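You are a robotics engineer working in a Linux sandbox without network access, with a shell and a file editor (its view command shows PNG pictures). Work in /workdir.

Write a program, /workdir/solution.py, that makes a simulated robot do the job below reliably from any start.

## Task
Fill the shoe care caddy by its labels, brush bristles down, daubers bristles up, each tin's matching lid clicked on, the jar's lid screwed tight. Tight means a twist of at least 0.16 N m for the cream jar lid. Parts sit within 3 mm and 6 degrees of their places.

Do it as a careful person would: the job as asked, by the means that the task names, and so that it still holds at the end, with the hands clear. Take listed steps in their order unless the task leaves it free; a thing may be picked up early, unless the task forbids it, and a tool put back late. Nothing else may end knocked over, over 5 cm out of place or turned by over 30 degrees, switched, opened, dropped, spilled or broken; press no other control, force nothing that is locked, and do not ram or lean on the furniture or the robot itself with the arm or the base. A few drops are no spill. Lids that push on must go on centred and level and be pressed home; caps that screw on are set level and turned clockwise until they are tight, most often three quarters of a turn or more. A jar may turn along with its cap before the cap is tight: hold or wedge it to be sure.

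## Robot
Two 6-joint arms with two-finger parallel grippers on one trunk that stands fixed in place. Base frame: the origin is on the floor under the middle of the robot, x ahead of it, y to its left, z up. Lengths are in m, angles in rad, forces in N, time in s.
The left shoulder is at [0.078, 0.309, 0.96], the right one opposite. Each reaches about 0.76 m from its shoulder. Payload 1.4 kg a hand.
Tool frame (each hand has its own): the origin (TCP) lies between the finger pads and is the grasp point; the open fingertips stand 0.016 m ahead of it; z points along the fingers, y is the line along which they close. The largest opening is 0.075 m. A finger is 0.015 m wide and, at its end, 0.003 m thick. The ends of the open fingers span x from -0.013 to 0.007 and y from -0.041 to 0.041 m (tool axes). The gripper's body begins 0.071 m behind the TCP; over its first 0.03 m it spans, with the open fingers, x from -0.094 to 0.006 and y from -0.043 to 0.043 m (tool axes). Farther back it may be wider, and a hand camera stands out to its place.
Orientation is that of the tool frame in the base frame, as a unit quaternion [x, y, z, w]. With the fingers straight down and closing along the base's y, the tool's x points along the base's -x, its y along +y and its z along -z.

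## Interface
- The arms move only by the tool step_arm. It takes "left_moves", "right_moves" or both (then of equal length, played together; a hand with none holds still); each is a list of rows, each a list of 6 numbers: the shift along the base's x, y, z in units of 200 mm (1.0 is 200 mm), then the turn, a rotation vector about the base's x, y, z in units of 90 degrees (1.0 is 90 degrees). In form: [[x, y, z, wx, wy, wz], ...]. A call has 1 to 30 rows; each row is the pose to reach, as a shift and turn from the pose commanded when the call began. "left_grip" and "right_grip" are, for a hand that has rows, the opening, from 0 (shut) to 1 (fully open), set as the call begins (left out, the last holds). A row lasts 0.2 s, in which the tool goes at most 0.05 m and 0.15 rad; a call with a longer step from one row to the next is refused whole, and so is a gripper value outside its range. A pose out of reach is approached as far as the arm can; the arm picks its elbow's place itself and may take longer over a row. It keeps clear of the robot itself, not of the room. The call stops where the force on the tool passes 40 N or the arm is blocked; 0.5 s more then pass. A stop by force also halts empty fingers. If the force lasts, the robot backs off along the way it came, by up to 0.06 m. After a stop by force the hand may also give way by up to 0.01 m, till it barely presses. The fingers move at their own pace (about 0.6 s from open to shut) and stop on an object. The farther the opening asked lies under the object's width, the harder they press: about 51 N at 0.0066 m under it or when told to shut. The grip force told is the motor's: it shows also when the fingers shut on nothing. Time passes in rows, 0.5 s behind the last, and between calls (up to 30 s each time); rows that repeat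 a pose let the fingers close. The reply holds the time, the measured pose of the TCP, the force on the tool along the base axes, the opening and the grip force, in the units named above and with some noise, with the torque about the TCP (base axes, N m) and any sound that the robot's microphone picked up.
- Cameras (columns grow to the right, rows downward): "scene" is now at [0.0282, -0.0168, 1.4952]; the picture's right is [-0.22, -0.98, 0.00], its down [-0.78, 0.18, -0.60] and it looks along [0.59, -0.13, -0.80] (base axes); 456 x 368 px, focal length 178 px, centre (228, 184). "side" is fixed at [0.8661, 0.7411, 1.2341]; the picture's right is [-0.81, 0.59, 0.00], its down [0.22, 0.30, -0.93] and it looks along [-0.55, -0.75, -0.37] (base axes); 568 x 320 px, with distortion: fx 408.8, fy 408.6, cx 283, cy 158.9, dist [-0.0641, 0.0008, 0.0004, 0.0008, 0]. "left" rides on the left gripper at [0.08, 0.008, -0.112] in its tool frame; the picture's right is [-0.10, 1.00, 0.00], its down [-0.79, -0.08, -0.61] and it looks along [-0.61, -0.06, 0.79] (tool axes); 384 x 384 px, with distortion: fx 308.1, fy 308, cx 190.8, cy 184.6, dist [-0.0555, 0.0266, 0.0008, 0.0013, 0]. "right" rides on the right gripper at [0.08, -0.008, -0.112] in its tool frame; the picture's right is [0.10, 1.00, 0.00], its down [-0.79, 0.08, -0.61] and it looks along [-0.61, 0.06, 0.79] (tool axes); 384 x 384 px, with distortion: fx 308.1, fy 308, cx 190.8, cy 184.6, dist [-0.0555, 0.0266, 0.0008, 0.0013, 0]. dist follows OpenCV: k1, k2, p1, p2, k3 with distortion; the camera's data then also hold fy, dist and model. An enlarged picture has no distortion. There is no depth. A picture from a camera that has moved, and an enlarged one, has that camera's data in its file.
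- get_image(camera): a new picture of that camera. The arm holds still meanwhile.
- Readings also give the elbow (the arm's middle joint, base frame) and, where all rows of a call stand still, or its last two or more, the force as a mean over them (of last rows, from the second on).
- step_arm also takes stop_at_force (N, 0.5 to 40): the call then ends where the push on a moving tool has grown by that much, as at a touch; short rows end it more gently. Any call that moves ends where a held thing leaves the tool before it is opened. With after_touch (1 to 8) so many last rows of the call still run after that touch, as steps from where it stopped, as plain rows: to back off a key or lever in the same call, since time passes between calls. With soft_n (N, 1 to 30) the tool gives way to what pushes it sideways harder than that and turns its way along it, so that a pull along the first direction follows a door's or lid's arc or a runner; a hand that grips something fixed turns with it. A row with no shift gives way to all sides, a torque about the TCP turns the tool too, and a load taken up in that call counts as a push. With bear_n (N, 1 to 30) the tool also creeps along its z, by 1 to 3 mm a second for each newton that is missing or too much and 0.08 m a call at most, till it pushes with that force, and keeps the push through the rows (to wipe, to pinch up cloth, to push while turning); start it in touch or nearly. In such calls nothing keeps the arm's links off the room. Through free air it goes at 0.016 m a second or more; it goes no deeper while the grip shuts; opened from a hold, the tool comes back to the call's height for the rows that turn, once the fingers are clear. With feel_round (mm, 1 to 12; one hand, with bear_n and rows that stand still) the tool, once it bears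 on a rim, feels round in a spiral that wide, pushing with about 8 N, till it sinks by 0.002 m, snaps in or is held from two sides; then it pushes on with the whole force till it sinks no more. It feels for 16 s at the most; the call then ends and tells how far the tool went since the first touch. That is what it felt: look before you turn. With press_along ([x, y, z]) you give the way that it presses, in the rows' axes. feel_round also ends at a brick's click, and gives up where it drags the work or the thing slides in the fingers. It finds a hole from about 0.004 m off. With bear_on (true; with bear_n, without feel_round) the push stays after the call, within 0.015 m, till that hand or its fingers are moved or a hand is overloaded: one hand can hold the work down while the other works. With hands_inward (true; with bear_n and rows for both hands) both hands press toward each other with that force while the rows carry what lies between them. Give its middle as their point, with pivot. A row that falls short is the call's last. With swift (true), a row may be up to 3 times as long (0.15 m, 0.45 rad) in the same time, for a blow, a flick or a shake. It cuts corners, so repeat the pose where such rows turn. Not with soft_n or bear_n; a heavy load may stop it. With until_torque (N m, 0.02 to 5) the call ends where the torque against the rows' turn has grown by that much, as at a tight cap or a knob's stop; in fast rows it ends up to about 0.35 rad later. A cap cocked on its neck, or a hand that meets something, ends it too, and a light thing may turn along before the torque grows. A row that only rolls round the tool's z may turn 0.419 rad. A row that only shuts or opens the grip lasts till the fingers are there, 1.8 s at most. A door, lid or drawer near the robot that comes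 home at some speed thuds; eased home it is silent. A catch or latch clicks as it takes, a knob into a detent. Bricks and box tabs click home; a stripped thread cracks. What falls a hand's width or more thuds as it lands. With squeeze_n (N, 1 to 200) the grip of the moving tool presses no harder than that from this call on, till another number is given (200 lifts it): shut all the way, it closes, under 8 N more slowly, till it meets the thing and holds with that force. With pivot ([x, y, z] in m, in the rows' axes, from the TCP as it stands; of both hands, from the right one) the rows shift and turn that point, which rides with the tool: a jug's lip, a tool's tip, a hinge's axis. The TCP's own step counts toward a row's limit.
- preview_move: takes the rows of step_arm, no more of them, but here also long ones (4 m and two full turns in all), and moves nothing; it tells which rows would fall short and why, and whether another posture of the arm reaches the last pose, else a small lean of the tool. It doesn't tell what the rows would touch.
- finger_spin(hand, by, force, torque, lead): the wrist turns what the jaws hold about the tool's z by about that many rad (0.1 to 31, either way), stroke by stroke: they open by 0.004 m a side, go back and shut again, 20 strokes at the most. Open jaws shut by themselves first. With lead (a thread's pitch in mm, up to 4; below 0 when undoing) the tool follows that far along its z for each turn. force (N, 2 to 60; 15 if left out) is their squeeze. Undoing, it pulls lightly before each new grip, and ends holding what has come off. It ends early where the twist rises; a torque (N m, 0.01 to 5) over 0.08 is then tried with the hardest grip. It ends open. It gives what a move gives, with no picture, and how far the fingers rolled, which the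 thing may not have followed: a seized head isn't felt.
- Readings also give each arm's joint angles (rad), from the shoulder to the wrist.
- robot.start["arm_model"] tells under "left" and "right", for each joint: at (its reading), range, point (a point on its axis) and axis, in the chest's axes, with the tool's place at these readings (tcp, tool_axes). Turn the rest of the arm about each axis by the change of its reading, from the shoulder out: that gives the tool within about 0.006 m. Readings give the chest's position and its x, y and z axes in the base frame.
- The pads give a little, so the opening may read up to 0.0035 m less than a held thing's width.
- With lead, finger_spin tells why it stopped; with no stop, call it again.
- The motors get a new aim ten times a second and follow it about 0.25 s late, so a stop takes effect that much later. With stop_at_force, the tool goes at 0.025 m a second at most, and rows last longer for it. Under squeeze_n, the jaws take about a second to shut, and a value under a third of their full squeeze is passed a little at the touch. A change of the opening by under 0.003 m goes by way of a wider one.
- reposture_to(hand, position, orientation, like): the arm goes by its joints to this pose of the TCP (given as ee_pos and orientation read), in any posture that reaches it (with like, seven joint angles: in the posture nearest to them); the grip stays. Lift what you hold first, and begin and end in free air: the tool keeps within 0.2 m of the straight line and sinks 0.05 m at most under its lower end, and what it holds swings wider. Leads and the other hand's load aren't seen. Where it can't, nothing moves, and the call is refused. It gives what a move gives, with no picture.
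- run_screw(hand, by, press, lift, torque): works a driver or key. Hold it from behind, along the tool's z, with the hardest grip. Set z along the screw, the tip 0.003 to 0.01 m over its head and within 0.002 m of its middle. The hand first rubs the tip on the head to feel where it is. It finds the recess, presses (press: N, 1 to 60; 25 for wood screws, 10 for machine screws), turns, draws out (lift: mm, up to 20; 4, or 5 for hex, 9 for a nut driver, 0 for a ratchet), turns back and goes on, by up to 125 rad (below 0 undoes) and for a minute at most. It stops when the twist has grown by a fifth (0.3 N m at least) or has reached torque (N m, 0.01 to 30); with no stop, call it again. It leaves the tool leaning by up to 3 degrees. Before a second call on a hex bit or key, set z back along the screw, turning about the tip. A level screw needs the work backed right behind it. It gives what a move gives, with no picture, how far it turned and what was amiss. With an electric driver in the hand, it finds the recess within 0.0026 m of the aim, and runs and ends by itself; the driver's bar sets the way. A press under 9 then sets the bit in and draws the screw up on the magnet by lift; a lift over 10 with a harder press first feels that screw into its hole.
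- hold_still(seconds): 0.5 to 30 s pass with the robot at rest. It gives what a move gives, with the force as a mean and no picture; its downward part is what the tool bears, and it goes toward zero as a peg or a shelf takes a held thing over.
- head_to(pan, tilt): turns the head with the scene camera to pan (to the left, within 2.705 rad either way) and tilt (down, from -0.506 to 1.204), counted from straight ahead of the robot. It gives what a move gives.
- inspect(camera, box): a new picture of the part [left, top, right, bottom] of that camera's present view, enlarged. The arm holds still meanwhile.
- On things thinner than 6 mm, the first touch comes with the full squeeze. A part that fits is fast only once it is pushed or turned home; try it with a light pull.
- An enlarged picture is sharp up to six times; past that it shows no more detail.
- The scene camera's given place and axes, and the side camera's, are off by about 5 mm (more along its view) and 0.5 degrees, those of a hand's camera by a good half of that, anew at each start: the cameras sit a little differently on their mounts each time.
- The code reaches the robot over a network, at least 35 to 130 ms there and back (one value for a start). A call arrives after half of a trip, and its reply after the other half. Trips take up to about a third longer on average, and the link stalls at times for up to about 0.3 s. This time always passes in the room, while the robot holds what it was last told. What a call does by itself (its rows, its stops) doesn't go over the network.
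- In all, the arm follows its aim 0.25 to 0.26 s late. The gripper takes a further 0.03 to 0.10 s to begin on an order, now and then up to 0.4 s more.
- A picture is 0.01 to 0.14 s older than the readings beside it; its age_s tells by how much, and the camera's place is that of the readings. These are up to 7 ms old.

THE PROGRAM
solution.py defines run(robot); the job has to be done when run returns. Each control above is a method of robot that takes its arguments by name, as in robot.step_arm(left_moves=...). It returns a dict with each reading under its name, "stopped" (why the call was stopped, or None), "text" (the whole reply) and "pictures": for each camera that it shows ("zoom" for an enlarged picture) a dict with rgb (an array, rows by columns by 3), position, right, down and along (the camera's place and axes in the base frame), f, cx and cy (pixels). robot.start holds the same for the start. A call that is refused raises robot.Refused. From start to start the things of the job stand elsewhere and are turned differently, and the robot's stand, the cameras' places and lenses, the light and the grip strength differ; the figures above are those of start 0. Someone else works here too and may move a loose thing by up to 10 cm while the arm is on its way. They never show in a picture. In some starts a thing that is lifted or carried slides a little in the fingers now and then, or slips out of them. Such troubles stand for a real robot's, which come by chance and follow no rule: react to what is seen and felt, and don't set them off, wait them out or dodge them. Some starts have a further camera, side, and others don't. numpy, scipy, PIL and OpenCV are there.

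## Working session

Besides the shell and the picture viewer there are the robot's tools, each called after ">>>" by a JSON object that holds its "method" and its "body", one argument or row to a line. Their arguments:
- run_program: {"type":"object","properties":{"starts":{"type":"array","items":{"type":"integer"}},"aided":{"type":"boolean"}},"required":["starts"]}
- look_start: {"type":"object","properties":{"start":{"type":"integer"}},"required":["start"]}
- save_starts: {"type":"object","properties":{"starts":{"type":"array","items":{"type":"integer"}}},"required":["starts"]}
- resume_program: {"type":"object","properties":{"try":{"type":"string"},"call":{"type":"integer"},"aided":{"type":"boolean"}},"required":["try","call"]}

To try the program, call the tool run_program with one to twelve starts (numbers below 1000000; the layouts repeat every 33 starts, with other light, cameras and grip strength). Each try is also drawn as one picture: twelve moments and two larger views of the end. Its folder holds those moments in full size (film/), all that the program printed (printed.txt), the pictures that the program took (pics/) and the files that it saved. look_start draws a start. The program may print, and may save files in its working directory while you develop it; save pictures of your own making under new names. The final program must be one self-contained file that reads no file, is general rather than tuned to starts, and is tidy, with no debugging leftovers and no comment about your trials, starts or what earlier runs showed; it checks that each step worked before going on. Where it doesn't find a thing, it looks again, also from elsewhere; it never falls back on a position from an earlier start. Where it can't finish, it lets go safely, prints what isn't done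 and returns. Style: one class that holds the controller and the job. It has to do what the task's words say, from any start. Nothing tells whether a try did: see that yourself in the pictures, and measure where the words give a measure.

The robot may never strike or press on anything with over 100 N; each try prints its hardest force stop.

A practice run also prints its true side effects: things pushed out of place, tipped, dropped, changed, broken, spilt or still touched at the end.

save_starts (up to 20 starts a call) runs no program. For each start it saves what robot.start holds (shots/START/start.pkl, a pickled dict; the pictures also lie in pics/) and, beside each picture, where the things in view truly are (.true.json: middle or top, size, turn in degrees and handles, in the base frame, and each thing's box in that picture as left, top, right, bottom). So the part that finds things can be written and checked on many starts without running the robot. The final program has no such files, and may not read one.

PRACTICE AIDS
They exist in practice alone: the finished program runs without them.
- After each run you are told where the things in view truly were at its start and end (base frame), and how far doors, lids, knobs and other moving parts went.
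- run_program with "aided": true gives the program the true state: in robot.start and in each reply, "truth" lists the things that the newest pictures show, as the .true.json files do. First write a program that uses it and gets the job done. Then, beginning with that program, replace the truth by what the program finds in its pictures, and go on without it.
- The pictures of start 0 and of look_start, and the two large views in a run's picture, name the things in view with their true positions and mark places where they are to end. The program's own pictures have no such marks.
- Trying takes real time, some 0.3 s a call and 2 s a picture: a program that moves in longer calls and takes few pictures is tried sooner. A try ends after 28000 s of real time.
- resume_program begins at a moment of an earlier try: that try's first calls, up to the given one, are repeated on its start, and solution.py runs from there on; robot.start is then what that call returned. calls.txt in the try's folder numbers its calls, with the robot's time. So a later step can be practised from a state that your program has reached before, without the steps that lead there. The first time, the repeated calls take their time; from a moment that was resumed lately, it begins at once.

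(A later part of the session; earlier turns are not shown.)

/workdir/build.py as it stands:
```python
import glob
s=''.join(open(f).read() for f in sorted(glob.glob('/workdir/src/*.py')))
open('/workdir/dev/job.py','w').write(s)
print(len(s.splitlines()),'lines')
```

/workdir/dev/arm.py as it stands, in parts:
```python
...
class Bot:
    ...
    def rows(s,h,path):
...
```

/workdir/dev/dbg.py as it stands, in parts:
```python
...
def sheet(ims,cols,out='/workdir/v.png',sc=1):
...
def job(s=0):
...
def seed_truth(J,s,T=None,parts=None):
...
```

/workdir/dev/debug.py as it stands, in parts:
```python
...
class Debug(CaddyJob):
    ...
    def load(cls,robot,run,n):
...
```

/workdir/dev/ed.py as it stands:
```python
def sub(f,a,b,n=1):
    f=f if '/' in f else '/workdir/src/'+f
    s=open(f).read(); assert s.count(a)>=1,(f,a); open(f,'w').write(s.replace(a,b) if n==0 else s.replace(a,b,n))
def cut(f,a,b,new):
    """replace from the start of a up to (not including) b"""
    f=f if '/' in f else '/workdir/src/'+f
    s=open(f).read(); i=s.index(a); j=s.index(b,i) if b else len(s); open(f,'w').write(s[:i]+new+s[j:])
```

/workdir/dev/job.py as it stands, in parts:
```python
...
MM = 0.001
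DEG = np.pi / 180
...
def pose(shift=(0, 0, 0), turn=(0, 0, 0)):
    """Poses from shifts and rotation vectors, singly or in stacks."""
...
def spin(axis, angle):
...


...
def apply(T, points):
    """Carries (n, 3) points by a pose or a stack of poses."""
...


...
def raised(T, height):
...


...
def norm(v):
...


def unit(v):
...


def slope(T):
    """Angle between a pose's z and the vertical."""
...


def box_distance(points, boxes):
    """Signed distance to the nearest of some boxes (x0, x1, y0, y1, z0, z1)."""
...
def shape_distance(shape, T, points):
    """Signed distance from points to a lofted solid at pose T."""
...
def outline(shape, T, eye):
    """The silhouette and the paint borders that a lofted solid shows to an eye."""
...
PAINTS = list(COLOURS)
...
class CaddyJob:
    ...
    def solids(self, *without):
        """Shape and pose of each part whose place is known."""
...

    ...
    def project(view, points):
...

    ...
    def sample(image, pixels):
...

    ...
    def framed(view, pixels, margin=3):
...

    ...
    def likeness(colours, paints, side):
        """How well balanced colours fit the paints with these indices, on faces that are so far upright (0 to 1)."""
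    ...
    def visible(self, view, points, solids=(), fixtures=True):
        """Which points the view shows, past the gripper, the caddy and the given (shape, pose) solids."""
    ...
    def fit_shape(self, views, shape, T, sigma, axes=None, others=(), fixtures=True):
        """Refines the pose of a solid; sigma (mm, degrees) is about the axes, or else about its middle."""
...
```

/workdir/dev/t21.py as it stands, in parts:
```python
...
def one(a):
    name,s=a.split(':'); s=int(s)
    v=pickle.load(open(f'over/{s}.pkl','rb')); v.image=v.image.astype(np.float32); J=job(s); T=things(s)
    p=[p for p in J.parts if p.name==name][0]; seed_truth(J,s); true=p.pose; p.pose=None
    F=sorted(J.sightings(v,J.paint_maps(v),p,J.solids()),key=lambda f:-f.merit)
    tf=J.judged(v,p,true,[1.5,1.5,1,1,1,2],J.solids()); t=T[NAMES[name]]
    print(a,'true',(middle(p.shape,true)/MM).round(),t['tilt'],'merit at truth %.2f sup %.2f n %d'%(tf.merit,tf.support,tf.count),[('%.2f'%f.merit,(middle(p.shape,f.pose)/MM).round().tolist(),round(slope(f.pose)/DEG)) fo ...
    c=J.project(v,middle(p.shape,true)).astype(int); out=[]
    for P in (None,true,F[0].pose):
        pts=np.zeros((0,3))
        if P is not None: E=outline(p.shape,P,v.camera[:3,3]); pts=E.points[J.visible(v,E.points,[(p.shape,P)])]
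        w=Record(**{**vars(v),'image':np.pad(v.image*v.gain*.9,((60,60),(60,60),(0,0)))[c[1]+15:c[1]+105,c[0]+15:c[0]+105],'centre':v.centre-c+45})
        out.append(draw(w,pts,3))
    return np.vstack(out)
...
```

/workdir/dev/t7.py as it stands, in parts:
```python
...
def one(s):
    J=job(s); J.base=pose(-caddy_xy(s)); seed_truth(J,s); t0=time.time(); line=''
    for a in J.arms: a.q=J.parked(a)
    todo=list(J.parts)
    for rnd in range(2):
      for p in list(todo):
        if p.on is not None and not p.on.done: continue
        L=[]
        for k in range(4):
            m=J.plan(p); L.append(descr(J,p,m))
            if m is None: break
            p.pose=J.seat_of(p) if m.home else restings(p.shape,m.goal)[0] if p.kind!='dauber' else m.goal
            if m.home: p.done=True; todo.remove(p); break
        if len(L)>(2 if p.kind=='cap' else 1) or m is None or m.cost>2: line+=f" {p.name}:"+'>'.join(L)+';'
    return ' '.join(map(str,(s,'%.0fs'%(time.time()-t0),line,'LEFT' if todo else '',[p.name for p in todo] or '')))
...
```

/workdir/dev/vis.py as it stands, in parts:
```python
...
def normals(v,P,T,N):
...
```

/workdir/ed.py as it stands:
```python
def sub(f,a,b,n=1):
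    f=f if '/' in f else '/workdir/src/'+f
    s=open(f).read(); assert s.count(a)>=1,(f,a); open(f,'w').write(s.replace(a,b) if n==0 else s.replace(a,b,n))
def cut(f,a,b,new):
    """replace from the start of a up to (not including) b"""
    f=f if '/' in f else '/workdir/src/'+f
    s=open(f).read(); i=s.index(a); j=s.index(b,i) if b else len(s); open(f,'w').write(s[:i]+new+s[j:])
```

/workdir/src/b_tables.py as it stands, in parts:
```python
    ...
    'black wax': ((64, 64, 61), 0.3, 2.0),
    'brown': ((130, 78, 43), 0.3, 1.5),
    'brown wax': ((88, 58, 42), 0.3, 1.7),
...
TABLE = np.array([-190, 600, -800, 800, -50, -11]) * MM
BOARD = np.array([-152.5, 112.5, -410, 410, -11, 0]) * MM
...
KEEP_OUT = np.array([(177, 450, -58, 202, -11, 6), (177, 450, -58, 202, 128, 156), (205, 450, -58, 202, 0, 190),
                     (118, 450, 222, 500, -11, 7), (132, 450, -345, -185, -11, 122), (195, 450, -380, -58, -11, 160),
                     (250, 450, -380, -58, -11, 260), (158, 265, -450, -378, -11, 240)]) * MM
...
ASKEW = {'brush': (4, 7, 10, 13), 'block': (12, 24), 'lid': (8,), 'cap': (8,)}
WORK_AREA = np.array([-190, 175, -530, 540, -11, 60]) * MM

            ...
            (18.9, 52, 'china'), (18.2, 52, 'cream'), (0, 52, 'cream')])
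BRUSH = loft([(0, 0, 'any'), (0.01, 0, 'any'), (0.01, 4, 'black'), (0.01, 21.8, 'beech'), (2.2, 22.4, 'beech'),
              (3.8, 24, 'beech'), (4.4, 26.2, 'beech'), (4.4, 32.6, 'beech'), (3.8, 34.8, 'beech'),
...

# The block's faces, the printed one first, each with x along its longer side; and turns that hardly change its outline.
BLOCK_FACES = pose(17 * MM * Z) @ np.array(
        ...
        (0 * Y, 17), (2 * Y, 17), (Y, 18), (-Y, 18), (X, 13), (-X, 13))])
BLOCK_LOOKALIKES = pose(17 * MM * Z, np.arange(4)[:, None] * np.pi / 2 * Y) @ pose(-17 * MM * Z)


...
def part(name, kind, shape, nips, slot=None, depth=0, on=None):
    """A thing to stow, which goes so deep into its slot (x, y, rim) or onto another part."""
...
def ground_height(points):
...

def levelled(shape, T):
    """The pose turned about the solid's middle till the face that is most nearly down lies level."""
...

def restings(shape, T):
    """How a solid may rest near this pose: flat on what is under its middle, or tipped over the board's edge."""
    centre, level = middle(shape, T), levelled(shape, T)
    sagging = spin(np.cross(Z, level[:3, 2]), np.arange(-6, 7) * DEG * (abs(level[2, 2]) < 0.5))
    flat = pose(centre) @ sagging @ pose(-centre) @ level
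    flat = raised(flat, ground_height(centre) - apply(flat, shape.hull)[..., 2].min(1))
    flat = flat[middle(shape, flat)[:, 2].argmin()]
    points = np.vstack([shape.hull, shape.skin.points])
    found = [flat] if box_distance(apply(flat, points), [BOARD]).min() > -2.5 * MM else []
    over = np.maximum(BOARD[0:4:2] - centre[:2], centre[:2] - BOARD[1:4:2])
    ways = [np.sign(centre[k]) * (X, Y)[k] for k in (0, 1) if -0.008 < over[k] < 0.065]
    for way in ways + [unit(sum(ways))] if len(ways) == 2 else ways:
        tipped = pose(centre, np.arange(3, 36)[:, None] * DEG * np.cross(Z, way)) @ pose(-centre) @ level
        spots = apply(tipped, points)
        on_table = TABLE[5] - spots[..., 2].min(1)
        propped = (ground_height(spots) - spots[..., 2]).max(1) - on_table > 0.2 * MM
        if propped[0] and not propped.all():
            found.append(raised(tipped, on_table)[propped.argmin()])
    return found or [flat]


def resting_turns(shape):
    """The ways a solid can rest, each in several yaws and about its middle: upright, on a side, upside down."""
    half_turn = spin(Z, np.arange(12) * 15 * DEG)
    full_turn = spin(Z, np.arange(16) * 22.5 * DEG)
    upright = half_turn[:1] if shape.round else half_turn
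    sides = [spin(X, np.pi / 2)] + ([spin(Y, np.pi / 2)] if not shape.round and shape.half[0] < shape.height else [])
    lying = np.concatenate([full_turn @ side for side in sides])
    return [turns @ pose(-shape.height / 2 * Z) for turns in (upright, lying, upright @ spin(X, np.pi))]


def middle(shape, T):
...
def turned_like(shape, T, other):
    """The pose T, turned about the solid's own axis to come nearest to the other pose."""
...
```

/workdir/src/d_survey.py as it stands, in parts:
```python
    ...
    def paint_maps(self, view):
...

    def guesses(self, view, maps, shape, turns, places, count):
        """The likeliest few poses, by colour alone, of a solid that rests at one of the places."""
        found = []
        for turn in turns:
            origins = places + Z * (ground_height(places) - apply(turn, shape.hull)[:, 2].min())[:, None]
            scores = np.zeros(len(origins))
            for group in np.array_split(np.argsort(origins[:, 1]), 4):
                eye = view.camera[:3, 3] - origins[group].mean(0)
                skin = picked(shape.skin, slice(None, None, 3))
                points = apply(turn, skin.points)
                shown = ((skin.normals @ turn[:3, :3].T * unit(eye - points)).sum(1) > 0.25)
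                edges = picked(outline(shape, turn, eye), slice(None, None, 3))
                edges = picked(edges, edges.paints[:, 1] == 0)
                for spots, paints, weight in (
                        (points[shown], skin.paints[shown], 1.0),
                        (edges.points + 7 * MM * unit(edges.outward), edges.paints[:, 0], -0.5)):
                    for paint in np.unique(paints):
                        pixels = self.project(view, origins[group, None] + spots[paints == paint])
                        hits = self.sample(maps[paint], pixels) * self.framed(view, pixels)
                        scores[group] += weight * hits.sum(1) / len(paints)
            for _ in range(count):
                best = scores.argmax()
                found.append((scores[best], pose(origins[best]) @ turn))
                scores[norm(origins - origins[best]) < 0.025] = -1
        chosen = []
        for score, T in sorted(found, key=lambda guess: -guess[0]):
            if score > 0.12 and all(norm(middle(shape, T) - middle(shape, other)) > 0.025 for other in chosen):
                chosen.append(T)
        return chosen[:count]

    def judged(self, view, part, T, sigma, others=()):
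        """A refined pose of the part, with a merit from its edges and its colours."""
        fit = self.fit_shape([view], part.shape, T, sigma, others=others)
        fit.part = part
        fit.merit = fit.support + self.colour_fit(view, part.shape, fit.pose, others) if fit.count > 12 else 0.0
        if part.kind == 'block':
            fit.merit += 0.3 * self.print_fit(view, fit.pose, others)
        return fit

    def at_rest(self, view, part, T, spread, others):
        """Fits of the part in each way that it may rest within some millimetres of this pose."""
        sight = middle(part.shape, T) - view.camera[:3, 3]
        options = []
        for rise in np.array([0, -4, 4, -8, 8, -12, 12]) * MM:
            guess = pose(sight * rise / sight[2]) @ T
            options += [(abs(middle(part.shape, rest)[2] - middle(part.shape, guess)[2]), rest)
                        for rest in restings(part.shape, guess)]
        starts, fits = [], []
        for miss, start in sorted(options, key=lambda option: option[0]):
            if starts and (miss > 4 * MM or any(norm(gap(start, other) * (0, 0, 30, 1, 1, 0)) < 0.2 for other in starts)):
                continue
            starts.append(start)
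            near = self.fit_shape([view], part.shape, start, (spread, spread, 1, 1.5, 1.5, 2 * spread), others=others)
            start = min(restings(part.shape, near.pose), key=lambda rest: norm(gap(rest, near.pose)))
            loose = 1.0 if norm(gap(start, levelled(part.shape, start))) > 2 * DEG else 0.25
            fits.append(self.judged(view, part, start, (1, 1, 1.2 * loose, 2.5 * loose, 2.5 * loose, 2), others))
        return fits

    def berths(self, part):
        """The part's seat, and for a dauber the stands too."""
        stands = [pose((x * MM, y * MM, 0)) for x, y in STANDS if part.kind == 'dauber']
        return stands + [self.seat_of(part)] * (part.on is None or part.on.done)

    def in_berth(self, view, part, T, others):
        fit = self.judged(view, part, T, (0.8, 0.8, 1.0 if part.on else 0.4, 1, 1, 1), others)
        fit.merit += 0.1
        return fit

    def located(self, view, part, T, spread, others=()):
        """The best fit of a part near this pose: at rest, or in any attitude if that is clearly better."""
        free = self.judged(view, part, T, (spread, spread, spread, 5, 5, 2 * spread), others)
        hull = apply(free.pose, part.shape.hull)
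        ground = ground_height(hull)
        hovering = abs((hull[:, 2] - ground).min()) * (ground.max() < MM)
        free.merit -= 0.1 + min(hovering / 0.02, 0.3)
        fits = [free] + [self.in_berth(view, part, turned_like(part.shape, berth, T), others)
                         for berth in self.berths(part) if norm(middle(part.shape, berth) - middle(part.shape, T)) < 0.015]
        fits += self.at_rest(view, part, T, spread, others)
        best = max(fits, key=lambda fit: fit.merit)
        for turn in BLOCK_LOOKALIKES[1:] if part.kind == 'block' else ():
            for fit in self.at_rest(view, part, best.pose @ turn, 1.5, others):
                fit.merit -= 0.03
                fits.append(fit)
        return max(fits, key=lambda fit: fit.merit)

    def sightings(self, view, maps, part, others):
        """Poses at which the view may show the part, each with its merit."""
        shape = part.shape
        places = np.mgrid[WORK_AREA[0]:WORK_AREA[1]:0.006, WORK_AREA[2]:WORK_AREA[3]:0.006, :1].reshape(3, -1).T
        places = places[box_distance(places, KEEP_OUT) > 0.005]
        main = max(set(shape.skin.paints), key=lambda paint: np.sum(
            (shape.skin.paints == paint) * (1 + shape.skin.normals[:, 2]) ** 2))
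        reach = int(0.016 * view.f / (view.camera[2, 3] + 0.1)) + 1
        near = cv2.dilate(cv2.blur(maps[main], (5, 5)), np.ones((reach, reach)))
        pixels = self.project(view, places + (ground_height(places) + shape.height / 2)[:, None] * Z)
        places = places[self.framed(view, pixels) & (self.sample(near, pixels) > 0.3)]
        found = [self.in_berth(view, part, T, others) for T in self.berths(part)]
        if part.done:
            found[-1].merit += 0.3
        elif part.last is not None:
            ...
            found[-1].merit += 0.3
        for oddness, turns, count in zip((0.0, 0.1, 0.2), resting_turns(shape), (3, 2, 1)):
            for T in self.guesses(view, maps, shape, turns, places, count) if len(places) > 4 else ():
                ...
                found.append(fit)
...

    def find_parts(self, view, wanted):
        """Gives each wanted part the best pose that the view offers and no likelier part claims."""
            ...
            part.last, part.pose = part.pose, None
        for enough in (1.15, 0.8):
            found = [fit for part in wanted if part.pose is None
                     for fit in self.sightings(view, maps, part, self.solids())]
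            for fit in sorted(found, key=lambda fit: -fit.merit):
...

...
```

View /workdir/v.png

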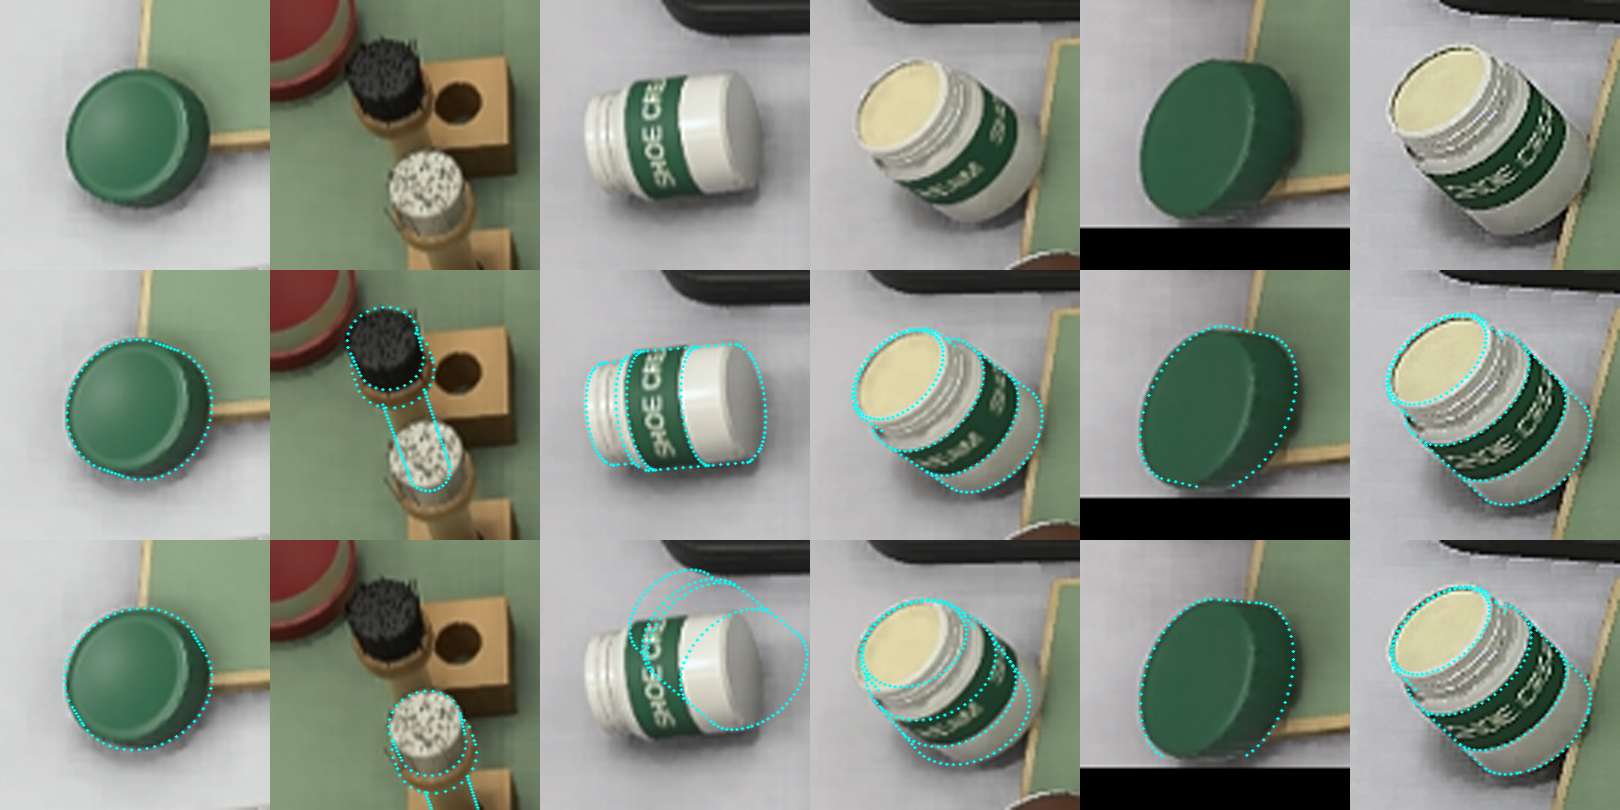

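```bash
cd /workdir && cat > dev/addover.py <<'E'
from dbg import *
import os
for d in sum([glob.glob(f'/workdir/runs/{a}_start*') for a in sys.argv[1:]],[]):
    s=int(d.split('start')[-1]); f=d+'/views/001.pkl'
    if os.path.exists(f):
        D=pickle.load(open(f,'rb'))
        if D['tag']=='overview': pickle.dump(D['view'],open(f'/workdir/dev/over/{s}.pkl','wb')); print(s,end=' ')
E
python dev/addover.py 033 036
python - <<'E'
from ed import *
cut('b_tables.py',"def restings","def resting_turns",'''def resting(shape, T):
    """The nearby pose in which a solid lies flat on what is under its middle."""
    centre, level = middle(shape, T), levelled(shape, T)
    sagging = spin(np.cross(Z, level[:3, 2]), np.arange(-6, 7) * DEG * (abs(level[2, 2]) < 0.5))
    flat = pose(centre) @ sagging @ pose(-centre) @ level
    flat = raised(flat, ground_height(centre) - apply(flat, shape.hull)[..., 2].min(1))
    return flat[middle(shape, flat)[:, 2].argmin()]


def tippings(shape, T):
    """Poses in which a solid is tipped over an edge or a corner of the board that is near."""
    centre, level = middle(shape, T), levelled(shape, T)
    over = np.maximum(BOARD[0:4:2] - centre[:2], centre[:2] - BOARD[1:4:2])
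    ways = [np.sign(centre[k]) * (X, Y)[k] for k in (0, 1) if -0.012 < over[k] < shape.half.max() + 0.015]
    ways += [unit(sum(ways))] if len(ways) == 2 else []
    return [pose(centre, angle * DEG * np.cross(Z, way)) @ pose(-centre) @ level for way in ways for angle in (13, 25)]


def support_gaps(shape, T):
    """How far a solid is from the table, and from the board."""
    points = apply(T, np.vstack([shape.hull, shape.skin.points[::2]]))
    return np.stack([points[..., 2].min(-1) - TABLE[5], box_distance(points, [BOARD]).min(-1)], -1)


''')
cut('d_survey.py',"    def at_rest","    def berths",'''    def at_rest(self, view, part, T, spread, others):
        """Fits of the part lying flat on each level that the line of sight meets near this pose."""
        shape, fits = part.shape, []
        sight = middle(shape, T) - view.camera[:3, 3]
        guesses = pose(np.array([0, -4, 4, -8, 8, -12, 12])[:, None] * MM * sight / sight[2]) @ T
        starts = np.array([resting(shape, guess) for guess in guesses])
        misses = abs(middle(shape, starts) - middle(shape, guesses))[:, 2]
        while not fits or misses.min() < 4 * MM:
            start = starts[misses.argmin()]
            misses[abs(starts[:, 2, 3] - start[2, 3]) < 4 * MM] = np.inf
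            near = self.fit_shape([view], shape, start, (spread, spread, 1, 1.5, 1.5, 2 * spread), others=others)
            fits.append(self.judged(view, part, resting(shape, near.pose), (1, 1, 0.3, 0.6, 0.6, 2), others))
            fits[-1].merit -= np.clip(-support_gaps(shape, fits[-1].pose)[1] / 0.02 - 0.1, 0, 0.2)
        return fits

    def aslant(self, view, part, T, spread, others):
        """A fit of the part in any attitude, which counts for less unless both the table and the board prop it."""
        shape = part.shape
        T = self.fit_shape([view], shape, T, (spread, spread, spread, 5, 5, 2 * spread), others=others).pose
        if ground_height(apply(T, shape.hull)).max() < MM:
            sight = middle(shape, T) - view.camera[:3, 3]
            slid = pose(np.arange(-20, 21)[:, None] * MM * sight / sight[2]) @ T
            T = slid[abs(support_gaps(shape, slid).min(1)).argmin()]
        fit = self.judged(view, part, T, (1, 1, 1, 2, 2, 2), others)
        fit.merit -= min(0.02 + abs(support_gaps(shape, fit.pose)).max() / 0.04, 0.15)
        return fit

''')
cut('d_survey.py',"    def located","    def sightings",'''    def located(self, view, part, T, spread, others=()):
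        """The best fit of a part near this pose: in a berth, flat on the ground, or aslant."""
        fits = [self.in_berth(view, part, turned_like(part.shape, berth, T), others) for berth in self.berths(part)
                if norm(middle(part.shape, berth) - middle(part.shape, T)) < 0.015]
        fits += self.at_rest(view, part, T, spread, others)
        fits += [self.aslant(view, part, start, spread, others) for start in [T, *tippings(part.shape, T)]]
        best = max(fits, key=lambda fit: fit.merit)
        for turn in BLOCK_LOOKALIKES[1:] if part.kind == 'block' else ():
            for fit in self.at_rest(view, part, best.pose @ turn, 1.5, others) + [
                    self.aslant(view, part, best.pose @ turn, 1.5, others)]:
                fit.merit -= 0.03
                fits.append(fit)
        return max(fits, key=lambda fit: fit.merit)

''')
cut('d_survey.py',"                    for paint in np.unique(paints):\n","            for _ in range(count):",'''                    shares = np.sqrt(np.bincount(paints))
                    for paint in np.unique(paints):
                        pixels = self.project(view, origins[group, None] + spots[paints == paint])
                        hits = self.sample(maps[paint], pixels) * self.framed(view, pixels)
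                        scores[group] += weight * hits.mean(1) * shares[paint] / shares.sum()
''')
sub('dev/t7.py',"restings(p.shape,m.goal)[0]","resting(p.shape,m.goal)")
E
python build.py; cd dev && time python t5.py
```

```text
37 39 41 44 36 40 42 1799 lines
5 16.2s [0.27 0.29 0.6  0.56]  suede block e=[ 3. -2. -4.] dt=90 m=1.30; black dauber e=[ 4.  1. -2.] dt=5 m=1.03;
7 18.6s [0.13 0.26 0.62 0.32]  MISSING cream jar(0.55)
21 19.5s [0.35 0.38 0.58 0.42]  suede block e=[-3. -2.  5.] dt=0 m=1.22;
13 19.1s [0.22 0.33 0.66 0.56]  suede block e=[-3. -1.  5.] dt=-1 m=1.51;
18 18.7s [0.3  0.32 0.61 0.28]  black tin e=[-10.  -7.  13.] dt=96 m=0.87;
34 16.3s [0.24 0.28 0.63 0.43]  suede block e=[-1.  0.  2.] dt=10 m=1.41;
39 17.8s [0.32 0.24 0.61 0.49]  black tin e=[ 1. -1.  1.] dt=131 m=1.17;
40 19.4s [0.17 0.26 0.61 0.34]  MISSING cream jar(0.53)
lowest ['0.87 18 black tin', '0.88 13 red tin', '0.95 18 cream jar', '1.02 21 black tin', '1.03 5 black dauber', '1.06 36 cream jar', '1.12 8 cream jar', '1.13 7 red tin', '1.15 3 brown tin', '1.15 34 cream jar']
false ['1.42 1.79 22 red lid', '1.38 1.79 7 red lid', '1.33 1.53 19 jar lid', '1.31 1.75 8 black lid', '1.31 1.71 7 black lid', '1.3 1.74 39 black lid', '1.3 1.72 8 red lid', '1.3 1.66 34 brown lid', '1.29 1.75 18 brown lid', '1.29 1.75 2 red lid']
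real	3m28.231s
user	6m5.603s
sys	0m1.587s
```

```bash
cd /workdir && python dev/t21.py 'cream jar:7' 'cream jar:40' 'black tin:18' 'black tin:39' 'red tin:13' 'black tin:21'
```

```text
cream jar:7 true [ 67. 469.  11.] 90 merit at truth 1.03 sup 0.63 n 174 [('0.55', [-99.0, 45.0, 26.0], 0), ('0.40', [-173.0, 285.0, 16.0], 78), ('0.35', [154.0, -404.0, 15.0], 0)]
cream jar:40 true [ 67. 469.  11.] 90 merit at truth 1.00 sup 0.62 n 174 [('0.53', [-174.0, 290.0, 15.0], 85), ('0.44', [-134.0, 289.0, 26.0], 0), ('0.42', [68.0, 471.0, 12.0], 89)]
black tin:18 true [-103.  216.   14.] 0 merit at truth 1.40 sup 0.60 n 186 [('1.04', [57.0, -233.0, 13.0], 1), ('0.87', [-113.0, 210.0, 27.0], 96), ('0.85', [50.0, -233.0, 27.0], 97)]
black tin:39 true [-162.  247.   11.] 23 merit at truth 1.25 sup 0.59 n 204 [('1.16', [-162.0, 247.0, 12.0], 26), ('1.15', [-161.0, 246.0, 12.0], 154), ('0.91', [48.0, -227.0, 27.0], 96)]
red tin:13 true [ 40. 232.  14.] 0 merit at truth 1.00 sup 0.45 n 141 [('1.03', [-152.0, -341.0, 21.0], 148), ('0.98', [40.0, 232.0, 13.0], 1), ('0.86', [-149.0, -347.0, 27.0], 97)]
black tin:21 true [-149.  229.   14.] 0 merit at truth 1.00 sup 0.46 n 189 [('1.23', [52.0, -228.0, 13.0], 179), ('1.02', [-149.0, 230.0, 14.0], 1), ('0.81', [49.0, -226.0, 26.0], 96)]
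```

View /workdir/v.png

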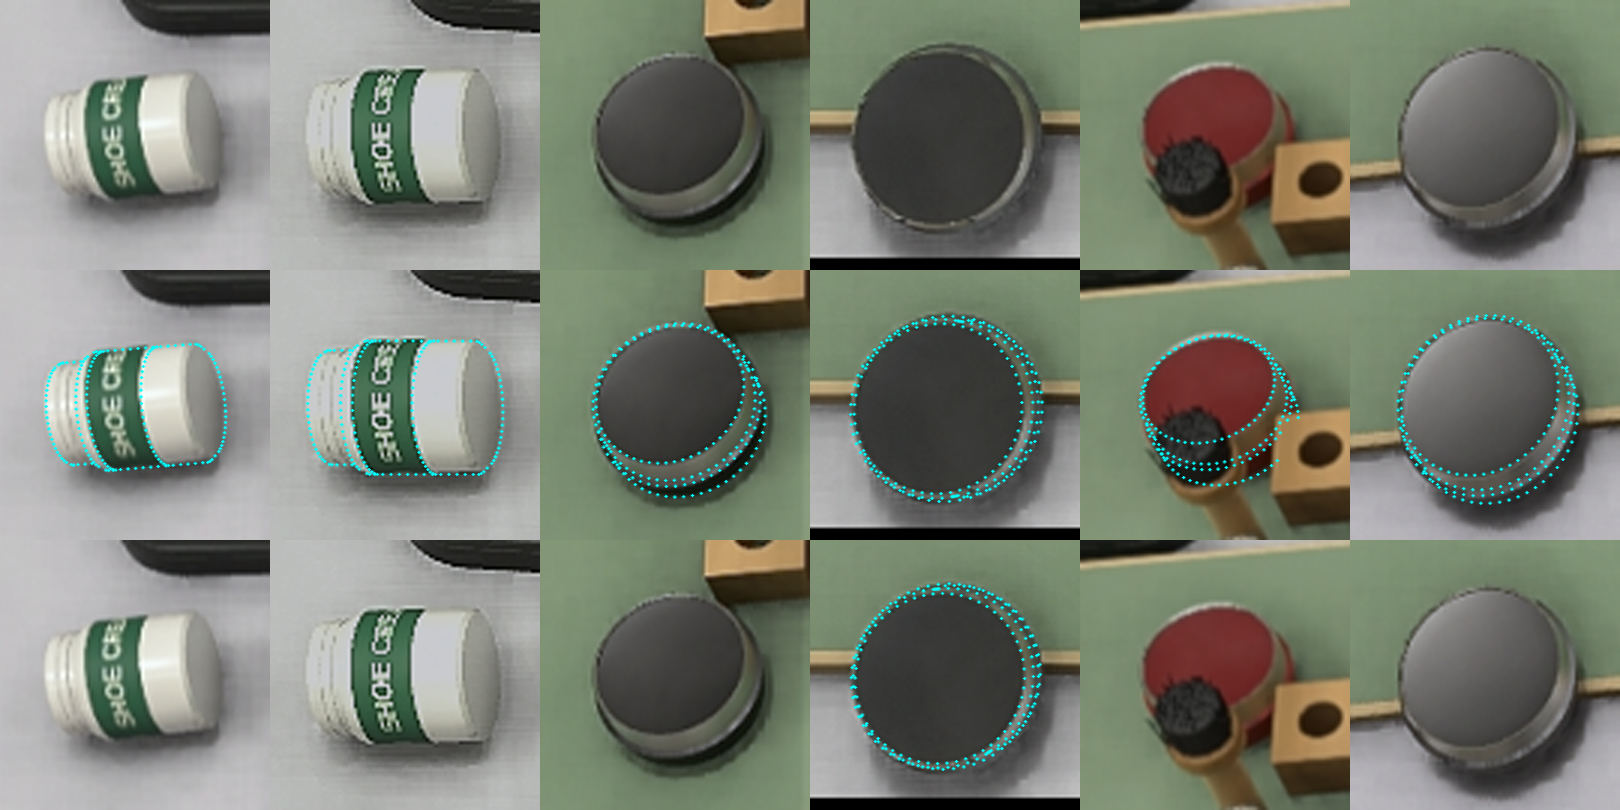

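```bash
cd /workdir && python - <<'E'
from ed import *
cut('d_survey.py',"    def sightings","        found = [self.in_berth",'''    def sightings(self, view, maps, part, others, effort):
        """Poses at which the view may show the part, each with its merit."""
''')
cut('d_survey.py',"        for oddness, turns, count in zip","    def find_parts",'''        places = self.likely_places(view, maps, part.shape, others)
        for turns, count in zip(resting_turns(part.shape), (3, 2, 1)):
            for T in self.guesses(view, maps, part.shape, turns, places, effort * count) if len(places) > 4 else ():
                found.append(self.located(view, part, T, 3.5, others))
                found[-1].merit -= 0.2 * (ground_height(middle(part.shape, T)) > MM)
        return found

''')
sub('d_survey.py',"    def guesses(",'''    def likely_places(self, view, maps, shape, others):
        """The free places of the work area near which the view shows the rarest of the solid's main paints."""
        places = np.mgrid[WORK_AREA[0]:WORK_AREA[1]:0.006, WORK_AREA[2]:WORK_AREA[3]:0.006, :1].reshape(3, -1).T
        middles = places + (ground_height(places) + shape.half.min() / 2)[:, None] * Z
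        pixels = self.project(view, middles + (shape.height - shape.half.min()) / 2 * Z)
        free = self.framed(view, pixels) & (box_distance(places, KEEP_OUT) > 0.005)
        for other, T in others:
            free &= shape_distance(other, T, middles) > 0
        shares = np.bincount(shape.skin.paints, (1 + shape.skin.normals[:, 2]) ** 2)
        main = min(np.nonzero(shares > 0.15 * shares.sum())[0], key=lambda paint: self.sample(maps[paint], pixels).mean())
        reach = int((0.02 + 0.7 * shape.height) * view.f / (view.camera[2, 3] + 0.1))
        near = cv2.dilate(cv2.blur(maps[main], (5, 5)), np.ones((reach, reach)))
        return places[free & (self.sample(near, pixels) > 0.3)]

    def guesses(''')
sub('d_survey.py','''        for enough in (1.15, 0.8):
            found = [fit for part in wanted if part.pose is None
                     for fit in self.sightings(view, maps, part, self.solids())]''','''        for effort, enough in ((1, 1.25), (2, 0.8)):
            found = [fit for part in wanted if part.pose is None
                     for fit in self.sightings(view, maps, part, self.solids(), effort)]''')
sub('d_survey.py','''        if part.kind == 'block':
            fit.merit += 0.3''','''        fit.merit -= ODDNESS[part.kind][round(slope(fit.pose) / (90 * DEG))]
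        if part.kind == 'block':
            fit.merit += 0.3''')
sub('b_tables.py',"WORK_AREA =","""# How much better a picture must fit a part that lies on its side or upside down, than one that stands.
ODDNESS = {'tin': (0, 0.3, 0.3), 'lid': (0, 0.3, 0.3), 'cap': (0, 0.3, 0.3), 'jar': (0, 0, 0.2),
           'brush': (0, 0.15, 0.15), 'dauber': (0, 0.1, 0.2), 'block': (0, 0.05, 0.05)}
WORK_AREA =""")
sub('dev/t21.py',"p,J.solids()),key","p,J.solids(),2),key")
E
python build.py; cat > dev/t22.py <<'E'
# rank of the true place among the colour guesses
from dbg import *
import os, multiprocessing as mp
os.chdir('/workdir/dev')
S=[int(a) for a in sys.argv[1:]] or sorted(int(f.split('/')[-1][:-4]) for f in glob.glob('over/*.pkl'))
def one(s):
    v=pickle.load(open(f'over/{s}.pkl','rb')); v.image=v.image.astype(np.float32); J=job(s); seed_truth(J,s); maps=J.paint_maps(v); out=[]
    for p in J.parts:
        P=J.likely_places(v,maps,p.shape,()); c=middle(p.shape,p.pose); k=round(slope(p.pose)/DEG/90)
        G=J.guesses(v,maps,p.shape,resting_turns(p.shape)[k],P,8)
        d=[(norm(middle(p.shape,g)-c),np.degrees(np.arccos(np.clip(g[:3,2]@p.pose[:3,2],-1,1)))) for g in G]
        r=[i for i,(a,b) in enumerate(d) if a<.016 and (b<35 or p.kind=='block')]
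        if not r or r[0]>1: out.append(f"{s}:{p.name} rank {r[:1]} n{len(P)} "+' '.join('(%.0f,%.0f)'%tuple(middle(p.shape,g)[:2]/MM) for g in G[:3])+' true (%.0f,%.0f)'%tuple(c[:2]/MM))
    return out
with mp.Pool(2) as P: print('\n'.join(sum(P.map(one,S),[])))
E
time python dev/t22.py
```

```text
1808 lines
0:white dauber rank [] n7789 (-70,190) (86,-332) (44,-320) true (-55,190)
2:brush rank [] n1601 (-100,196) (50,-278) (74,-266) true (67,-346)
2:black dauber rank [] n3655 (-4,190) (146,178) (92,442) true (10,190)
2:white dauber rank [] n7632 (-172,-26) (-70,190) (74,-332) true (-55,190)
3:brush rank [] n1350 (62,-284) (38,166) (38,196) true (53,-349)
3:black dauber rank [] n3008 (-4,190) (-100,184) (134,112) true (10,190)
4:brush rank [] n1430 (-4,-422) (-10,-392) (38,202) true (12,-382)
4:black dauber rank [] n3446 (-4,184) (-148,232) (140,160) true (10,190)
4:white dauber rank [] n7765 (-70,184) (-10,-434) (26,-368) true (-55,190)
5:brush rank [] n1351 (56,-272) (-10,190) (-70,226) true (60,-339)
5:white dauber rank [] n7602 (-64,190) (56,-296) (62,-350) true (-55,190)
7:cream jar rank [] n3865 (56,472) (-166,304) (-136,-20) true (67,469)
7:black dauber rank [] n3932 (-4,190) (-10,232) (-130,256) true (10,190)
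8:black dauber rank [] n4075 (-4,190) (-100,190) (-100,232) true (10,190)
13:brush rank [] n1563 (80,-278) (-76,226) (-22,208) true (45,-315)
13:black dauber rank [2] n3611 (152,100) (128,76) (-28,214) true (-29,213)
18:black dauber rank [] n4288 (140,34) (-4,184) (152,166) true (10,190)
19:black dauber rank [] n3565 (-4,184) (104,430) (158,166) true (10,190)
19:white dauber rank [] n7520 (122,-98) (-64,184) (86,-86) true (-55,190)
21:brush rank [] n1263 (170,10) (44,178) (146,-2) true (-20,-277)
21:white dauber rank [] n7608 (-70,190) (-22,-314) (-28,-236) true (-55,190)
33:brush rank [] n1784 (68,-284) (-136,310) (-112,334) true (47,-325)
33:white dauber rank [] n7761 (86,-332) (-70,190) (44,-320) true (-55,190)
34:black dauber rank [] n4685 (-4,190) (-88,190) (92,436) true (10,190)
36:brush rank [] n1404 (62,-278) (20,208) (38,190) true (53,-349)
36:black dauber rank [] n3861 (-4,190) (-100,184) (140,178) true (10,190)
37:black dauber rank [] n3929 (-4,184) (-148,232) (92,430) true (10,190)
37:white dauber rank [] n7950 (-70,184) (-10,-434) (26,-368) true (-55,190)
39:white dauber rank [] n7822 (-70,190) (-64,-374) (92,-350) true (-55,190)
40:brush rank [] n1702 (68,-284) (-64,226) (38,178) true (45,-315)
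40:cream jar rank [] n3749 (56,472) (-166,280) (-172,310) true (67,469)
40:black dauber rank [] n4272 (-4,190) (-16,232) (-124,238) true (10,190)
41:black dauber rank [] n3814 (-4,190) (-100,190) (-100,232) true (10,190)
42:brush rank [] n1368 (86,-278) (-106,262) (-4,184) true (45,-315)
42:white dauber rank [] n7919 (-70,184) (68,-308) (92,-320) true (-55,190)
44:black dauber rank [] n3624 (-4,190) (98,436) (80,238) true (10,190)
44:white dauber rank [] n7831 (-70,190) (62,-314) (92,-320) true (-55,190)
real	0m18.334s
user	0m31.124s
sys	0m1.219s
```

```bash
cd /workdir && python - <<'E'
from ed import *
sub('d_survey.py',"reach = int((0.02 + 0.7 * shape.height) * view.f","reach = int(max(*2 * shape.half, shape.height) * view.f")
cut('d_survey.py',"        for turn in BLOCK_LOOKALIKES[1:]","        return max(fits, key=lambda fit: fit.merit)\n\n    def sightings",'''        for other in lookalikes(part, best.pose):
            for fit in [*self.at_rest(view, part, other, spread, others), self.aslant(view, part, other, spread, others)]:
                fit.merit -= 0.03
                fits.append(fit)
''')
sub('b_tables.py',"# The block's faces, the printed one first, each with x along its longer side; and turns that hardly change its outline.","# The block's faces, the printed one first, each with x along its longer side.")
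sub('b_tables.py',"BLOCK_LOOKALIKES = pose(17 * MM * Z, np.arange(4)[:, None] * np.pi / 2 * Y) @ pose(-17 * MM * Z)\n","")
sub('b_tables.py',"def support_gaps",'''def lookalikes(part, T):
    """Other attitudes in which the part looks much the same: the block rolled over, a lying jar end for end."""
    quarters = (1, 2, 3) if part.kind == 'block' else (2,) if part.kind == 'jar' and abs(T[2, 2]) < 0.5 else ()
    half = part.shape.height / 2 * Z
    return [T @ pose(half, k * np.pi / 2 * Y) @ pose(-half) for k in quarters]


def support_gaps''')
E
python build.py; python dev/t22.py | grep -v dauber; cd dev; time python t5.py
```

```text
1813 lines
0:brown tin rank [2] n5051 (-70,112) (32,-62) (20,442) true (14,434)
2:brush rank [2] n5011 (-22,190) (-40,184) (68,-332) true (67,-346)
3:brush rank [] n4113 (-10,190) (44,-320) (-160,-368) true (53,-349)
5:brush rank [] n4523 (56,-314) (-28,190) (-46,184) true (60,-339)
7:cream jar rank [] n3582 (56,472) (-166,304) (-136,-20) true (67,469)
36:brush rank [] n4712 (-16,190) (44,-314) (-46,184) true (53,-349)
40:cream jar rank [] n3507 (56,472) (-166,280) (-172,310) true (67,469)
5 30.8s [0.34 0.33 0.6  0.61]  suede block e=[ 3. -2. -4.] dt=90 m=1.35; brush e=[-2. 24.  1.] dt=1 m=1.06;
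2 32.9s [0.4  0.41 0.6  0.8 ]  brush e=[3. 9. 1.] dt=1 m=1.15;
7 29.8s [0.13 0.26 0.62 0.32]  MISSING cream jar(0.55)
3 27.2s [0.26 0.25 0.59 0.36]  brush e=[-8. 22.  1.] dt=0 m=1.04;
13 24.3s [0.22 0.34 0.66 0.56]  suede block e=[-3. -1.  5.] dt=-1 m=1.46;
21 26.4s [0.33 0.38 0.58 0.51]  suede block e=[-160. -325.   11.] dt=-1 m=1.31;
40 23.5s [0.17 0.26 0.61 0.34]  MISSING cream jar(0.60)
36 36.0s [0.25 0.28 0.59 0.61]  brush e=[-73. 536.   0.] dt=0 m=0.93; black tin e=[ 9.  3. -1.] dt=0 m=0.84;
lowest ['0.84 36 black tin', '0.88 13 red tin', '0.93 36 brush', '1.02 21 black tin', '1.04 3 brush', '1.05 18 cream jar', '1.06 5 brush', '1.06 36 cream jar', '1.12 8 cream jar', '1.13 7 red tin']
false ['1.32 1.75 8 black lid', '1.31 1.71 7 black lid', '1.31 1.31 21 suede block', '1.29 1.42 22 black dauber', '1.28 1.74 39 black lid', '1.28 1.73 41 black lid', '1.27 1.73 40 black lid', '1.27 1.72 13 black lid', '1.26 1.28 18 white dauber', '1.24 1.73 34 black lid']
real	4m49.121s
user	8m37.986s
sys	0m1.416s
```

```bash
cd /workdir && cat > dev/t23.py <<'E'
# t23.py part:s ... crop, and the likeness map of each of its paints; prints the colours seen per paint
from dbg import *
import os
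os.chdir('/workdir/dev'); rows=[]
for a in sys.argv[1:]:
    name,s=a.split(':'); s=int(s)
    v=pickle.load(open(f'over/{s}.pkl','rb')); v.image=v.image.astype(np.float32); J=job(s); seed_truth(J,s); p=[p for p in J.parts if p.name==name][0]
    f=J.judged(v,p,p.pose,[1.5,1.5,1,1,1,2],J.solids(p)); T=f.pose; maps=J.paint_maps(v); c=J.project(v,middle(p.shape,T)).astype(int); h=int(60*max(1,p.shape.half.max()/.04))
    crop=lambda im: cv2.resize(np.pad(im,((h,h),(h,h),(0,0)))[c[1]:c[1]+2*h,c[0]:c[0]+2*h].clip(0,255).astype(np.uint8),(260,260))
    pts=apply(T,p.shape.skin.points); N=p.shape.skin.normals@T[:3,:3].T; ok=((N*unit(v.camera[:3,3]-pts)).sum(1)>.15)&J.visible(v,pts,J.solids())
    col=J.sample(v.image,J.project(v,pts))*v.gain; ims=[crop(v.image*v.gain*.9)]; line=''
    for k in np.unique(p.shape.skin.paints):
        if k==0: continue
        ims.append(crop(maps[k][...,None]*np.full(3,255.)))
        for top in (0,1):
            m=ok&(p.shape.skin.paints==k)&((N[:,2]>.6)==top)
            if m.sum()>2: line+=f" {PAINTS[k]}{'^' if top else '|'}{np.median(col[m],0).round().astype(int).tolist()}={J.likeness(col[m],k,1-top).mean():.2f}"
    print(a,'m %.2f'%f.merit,line); rows.append(np.vstack(ims))
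sheet(rows,6)
E
python dev/t23.py brush:3 brush:5 'cream jar:7' 'black tin:36' 'black dauber:5' 'white dauber:18'
```

```text
brush:3 m 1.52  black|[26, 22, 13]=0.15 beech|[116, 93, 58]=0.68 beech^[176, 132, 77]=0.99
brush:5 m 1.52  black|[24, 22, 14]=0.26 beech|[97, 81, 49]=0.84 beech^[185, 143, 86]=0.98
cream jar:7 m 1.03  green|[50, 80, 58]=0.61 green^[89, 125, 98]=0.59 china|[156, 155, 149]=0.46 china^[242, 241, 226]=0.98
black tin:36 m 1.37  metal|[90, 101, 76]=0.94 metal^[104, 118, 95]=0.41 black|[42, 48, 35]=0.46 black^[83, 84, 72]=0.05 black wax^[75, 75, 71]=0.99
black dauber:5 m 1.19  black|[23, 21, 15]=0.40 black^[55, 56, 53]=0.83 beech|[114, 96, 65]=0.62 beech^[121, 94, 64]=0.78
white dauber:18 m 1.28  china|[109, 105, 86]=0.60 china^[203, 202, 184]=0.88 beech|[95, 76, 42]=0.78 beech^[122, 99, 69]=0.90
```

View /workdir/v.png

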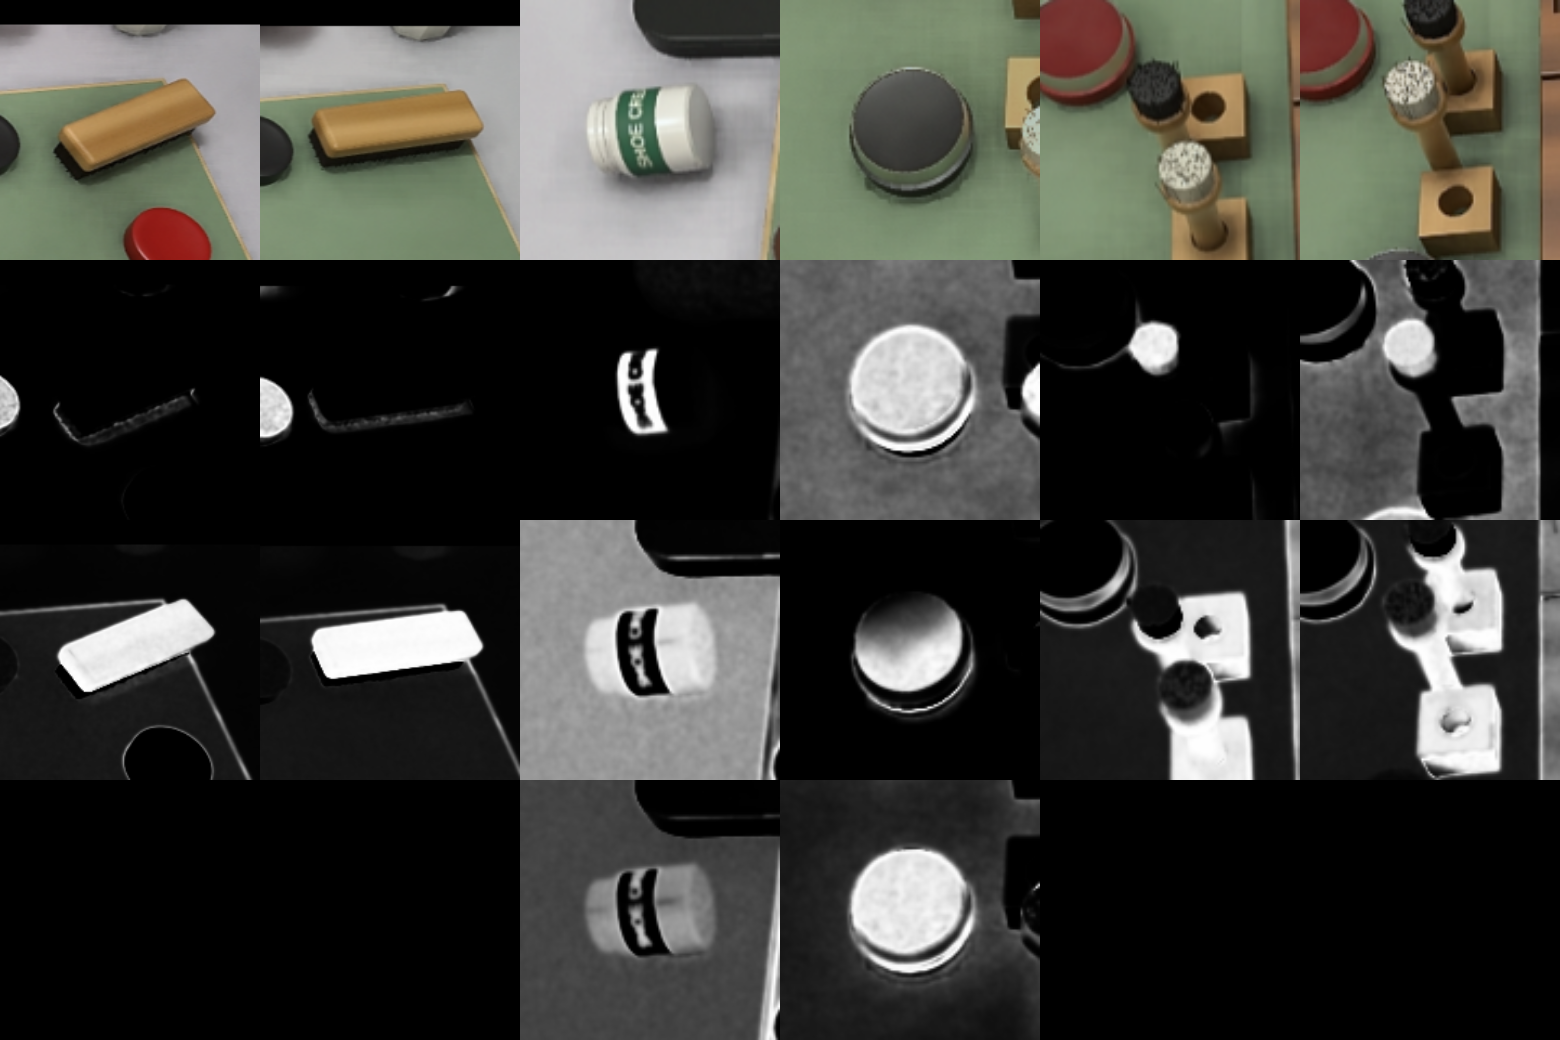

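```bash
cd /workdir && python - <<'E'
from ed import *
sub('b_tables.py',"    'brown': ((130","    'hair': ((46, 36, 25), 0.15, 1.8),\n    'brown': ((130")
sub('b_tables.py',"(0.01, 4, 'black')","(0.01, 4, 'hair')")
cut('d_survey.py',"            for _ in range(count):\n","    def judged",'''            for _ in range(2 * effort + (len(turns) == 1)):
                best = scores.argmax()
                found.append((scores[best], pose(origins[best]) @ turn))
                scores[norm(origins - origins[best]) < 0.025] = -1
        return [T for score, T in sorted(found, key=lambda guess: -guess[0])[:effort * (3 + len(turns) // 3)]
                if score > 0.12]

''')
sub('d_survey.py',"def guesses(self, view, maps, shape, turns, places, count):","def guesses(self, view, maps, shape, turns, places, effort):")
cut('d_survey.py',"        for turns, count in zip(resting_turns","    def find_parts",'''        rough = [self.judged(view, part, T, (4, 4, 1.5, 3, 3, 8), others)
                 for turns in resting_turns(part.shape) if len(places) > 4
                 for T in self.guesses(view, maps, part.shape, turns, places, effort)]
        tried = []
        for fit in sorted(rough, key=lambda fit: -fit.merit):
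            centre = middle(part.shape, fit.pose)
            if len(tried) < 3 * effort and sum(norm(centre - other) < 0.02 for other in tried) < effort:
                tried.append(centre)
                found.append(self.located(view, part, fit.pose, 3, others))
                found[-1].merit -= 0.2 * (ground_height(centre) > MM)
        return found

''')
E
python build.py; cd dev; time python t5.py
```

```text
1817 lines
2 28.4s [0.29 0.35 0.61 0.8 ]  suede block e=[-2. -1.  0.] dt=79 m=1.15;
7 25.6s [0.2  0.3  0.63 0.4 ]  suede block e=[-2.  2.  3.] dt=90 m=1.31;
18 21.4s [0.27 0.32 0.59 0.36]  white dauber e=[ 10.   4. -40.] dt=86 m=1.26;
36 28.3s [0.3  0.29 0.59 0.61]  black tin e=[ 9.  3. -1.] dt=0 m=0.85;
lowest ['0.85 36 black tin', '0.88 13 red tin', '1.02 21 black tin', '1.03 40 cream jar', '1.05 7 cream jar', '1.05 18 cream jar', '1.05 36 cream jar', '1.12 8 cream jar', '1.13 7 red tin', '1.15 2 suede block']
false ['1.32 1.75 8 black lid', '1.31 1.71 7 black lid', '1.28 1.73 41 black lid', '1.27 1.74 39 black lid', '1.27 1.73 40 black lid', '1.27 1.72 13 black lid', '1.26 1.26 18 white dauber', '1.24 1.42 22 black dauber', '1.23 1.73 34 black lid', '1.23 1.71 0 black lid']
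real	4m32.776s
user	7m57.166s
sys	0m1.922s
```

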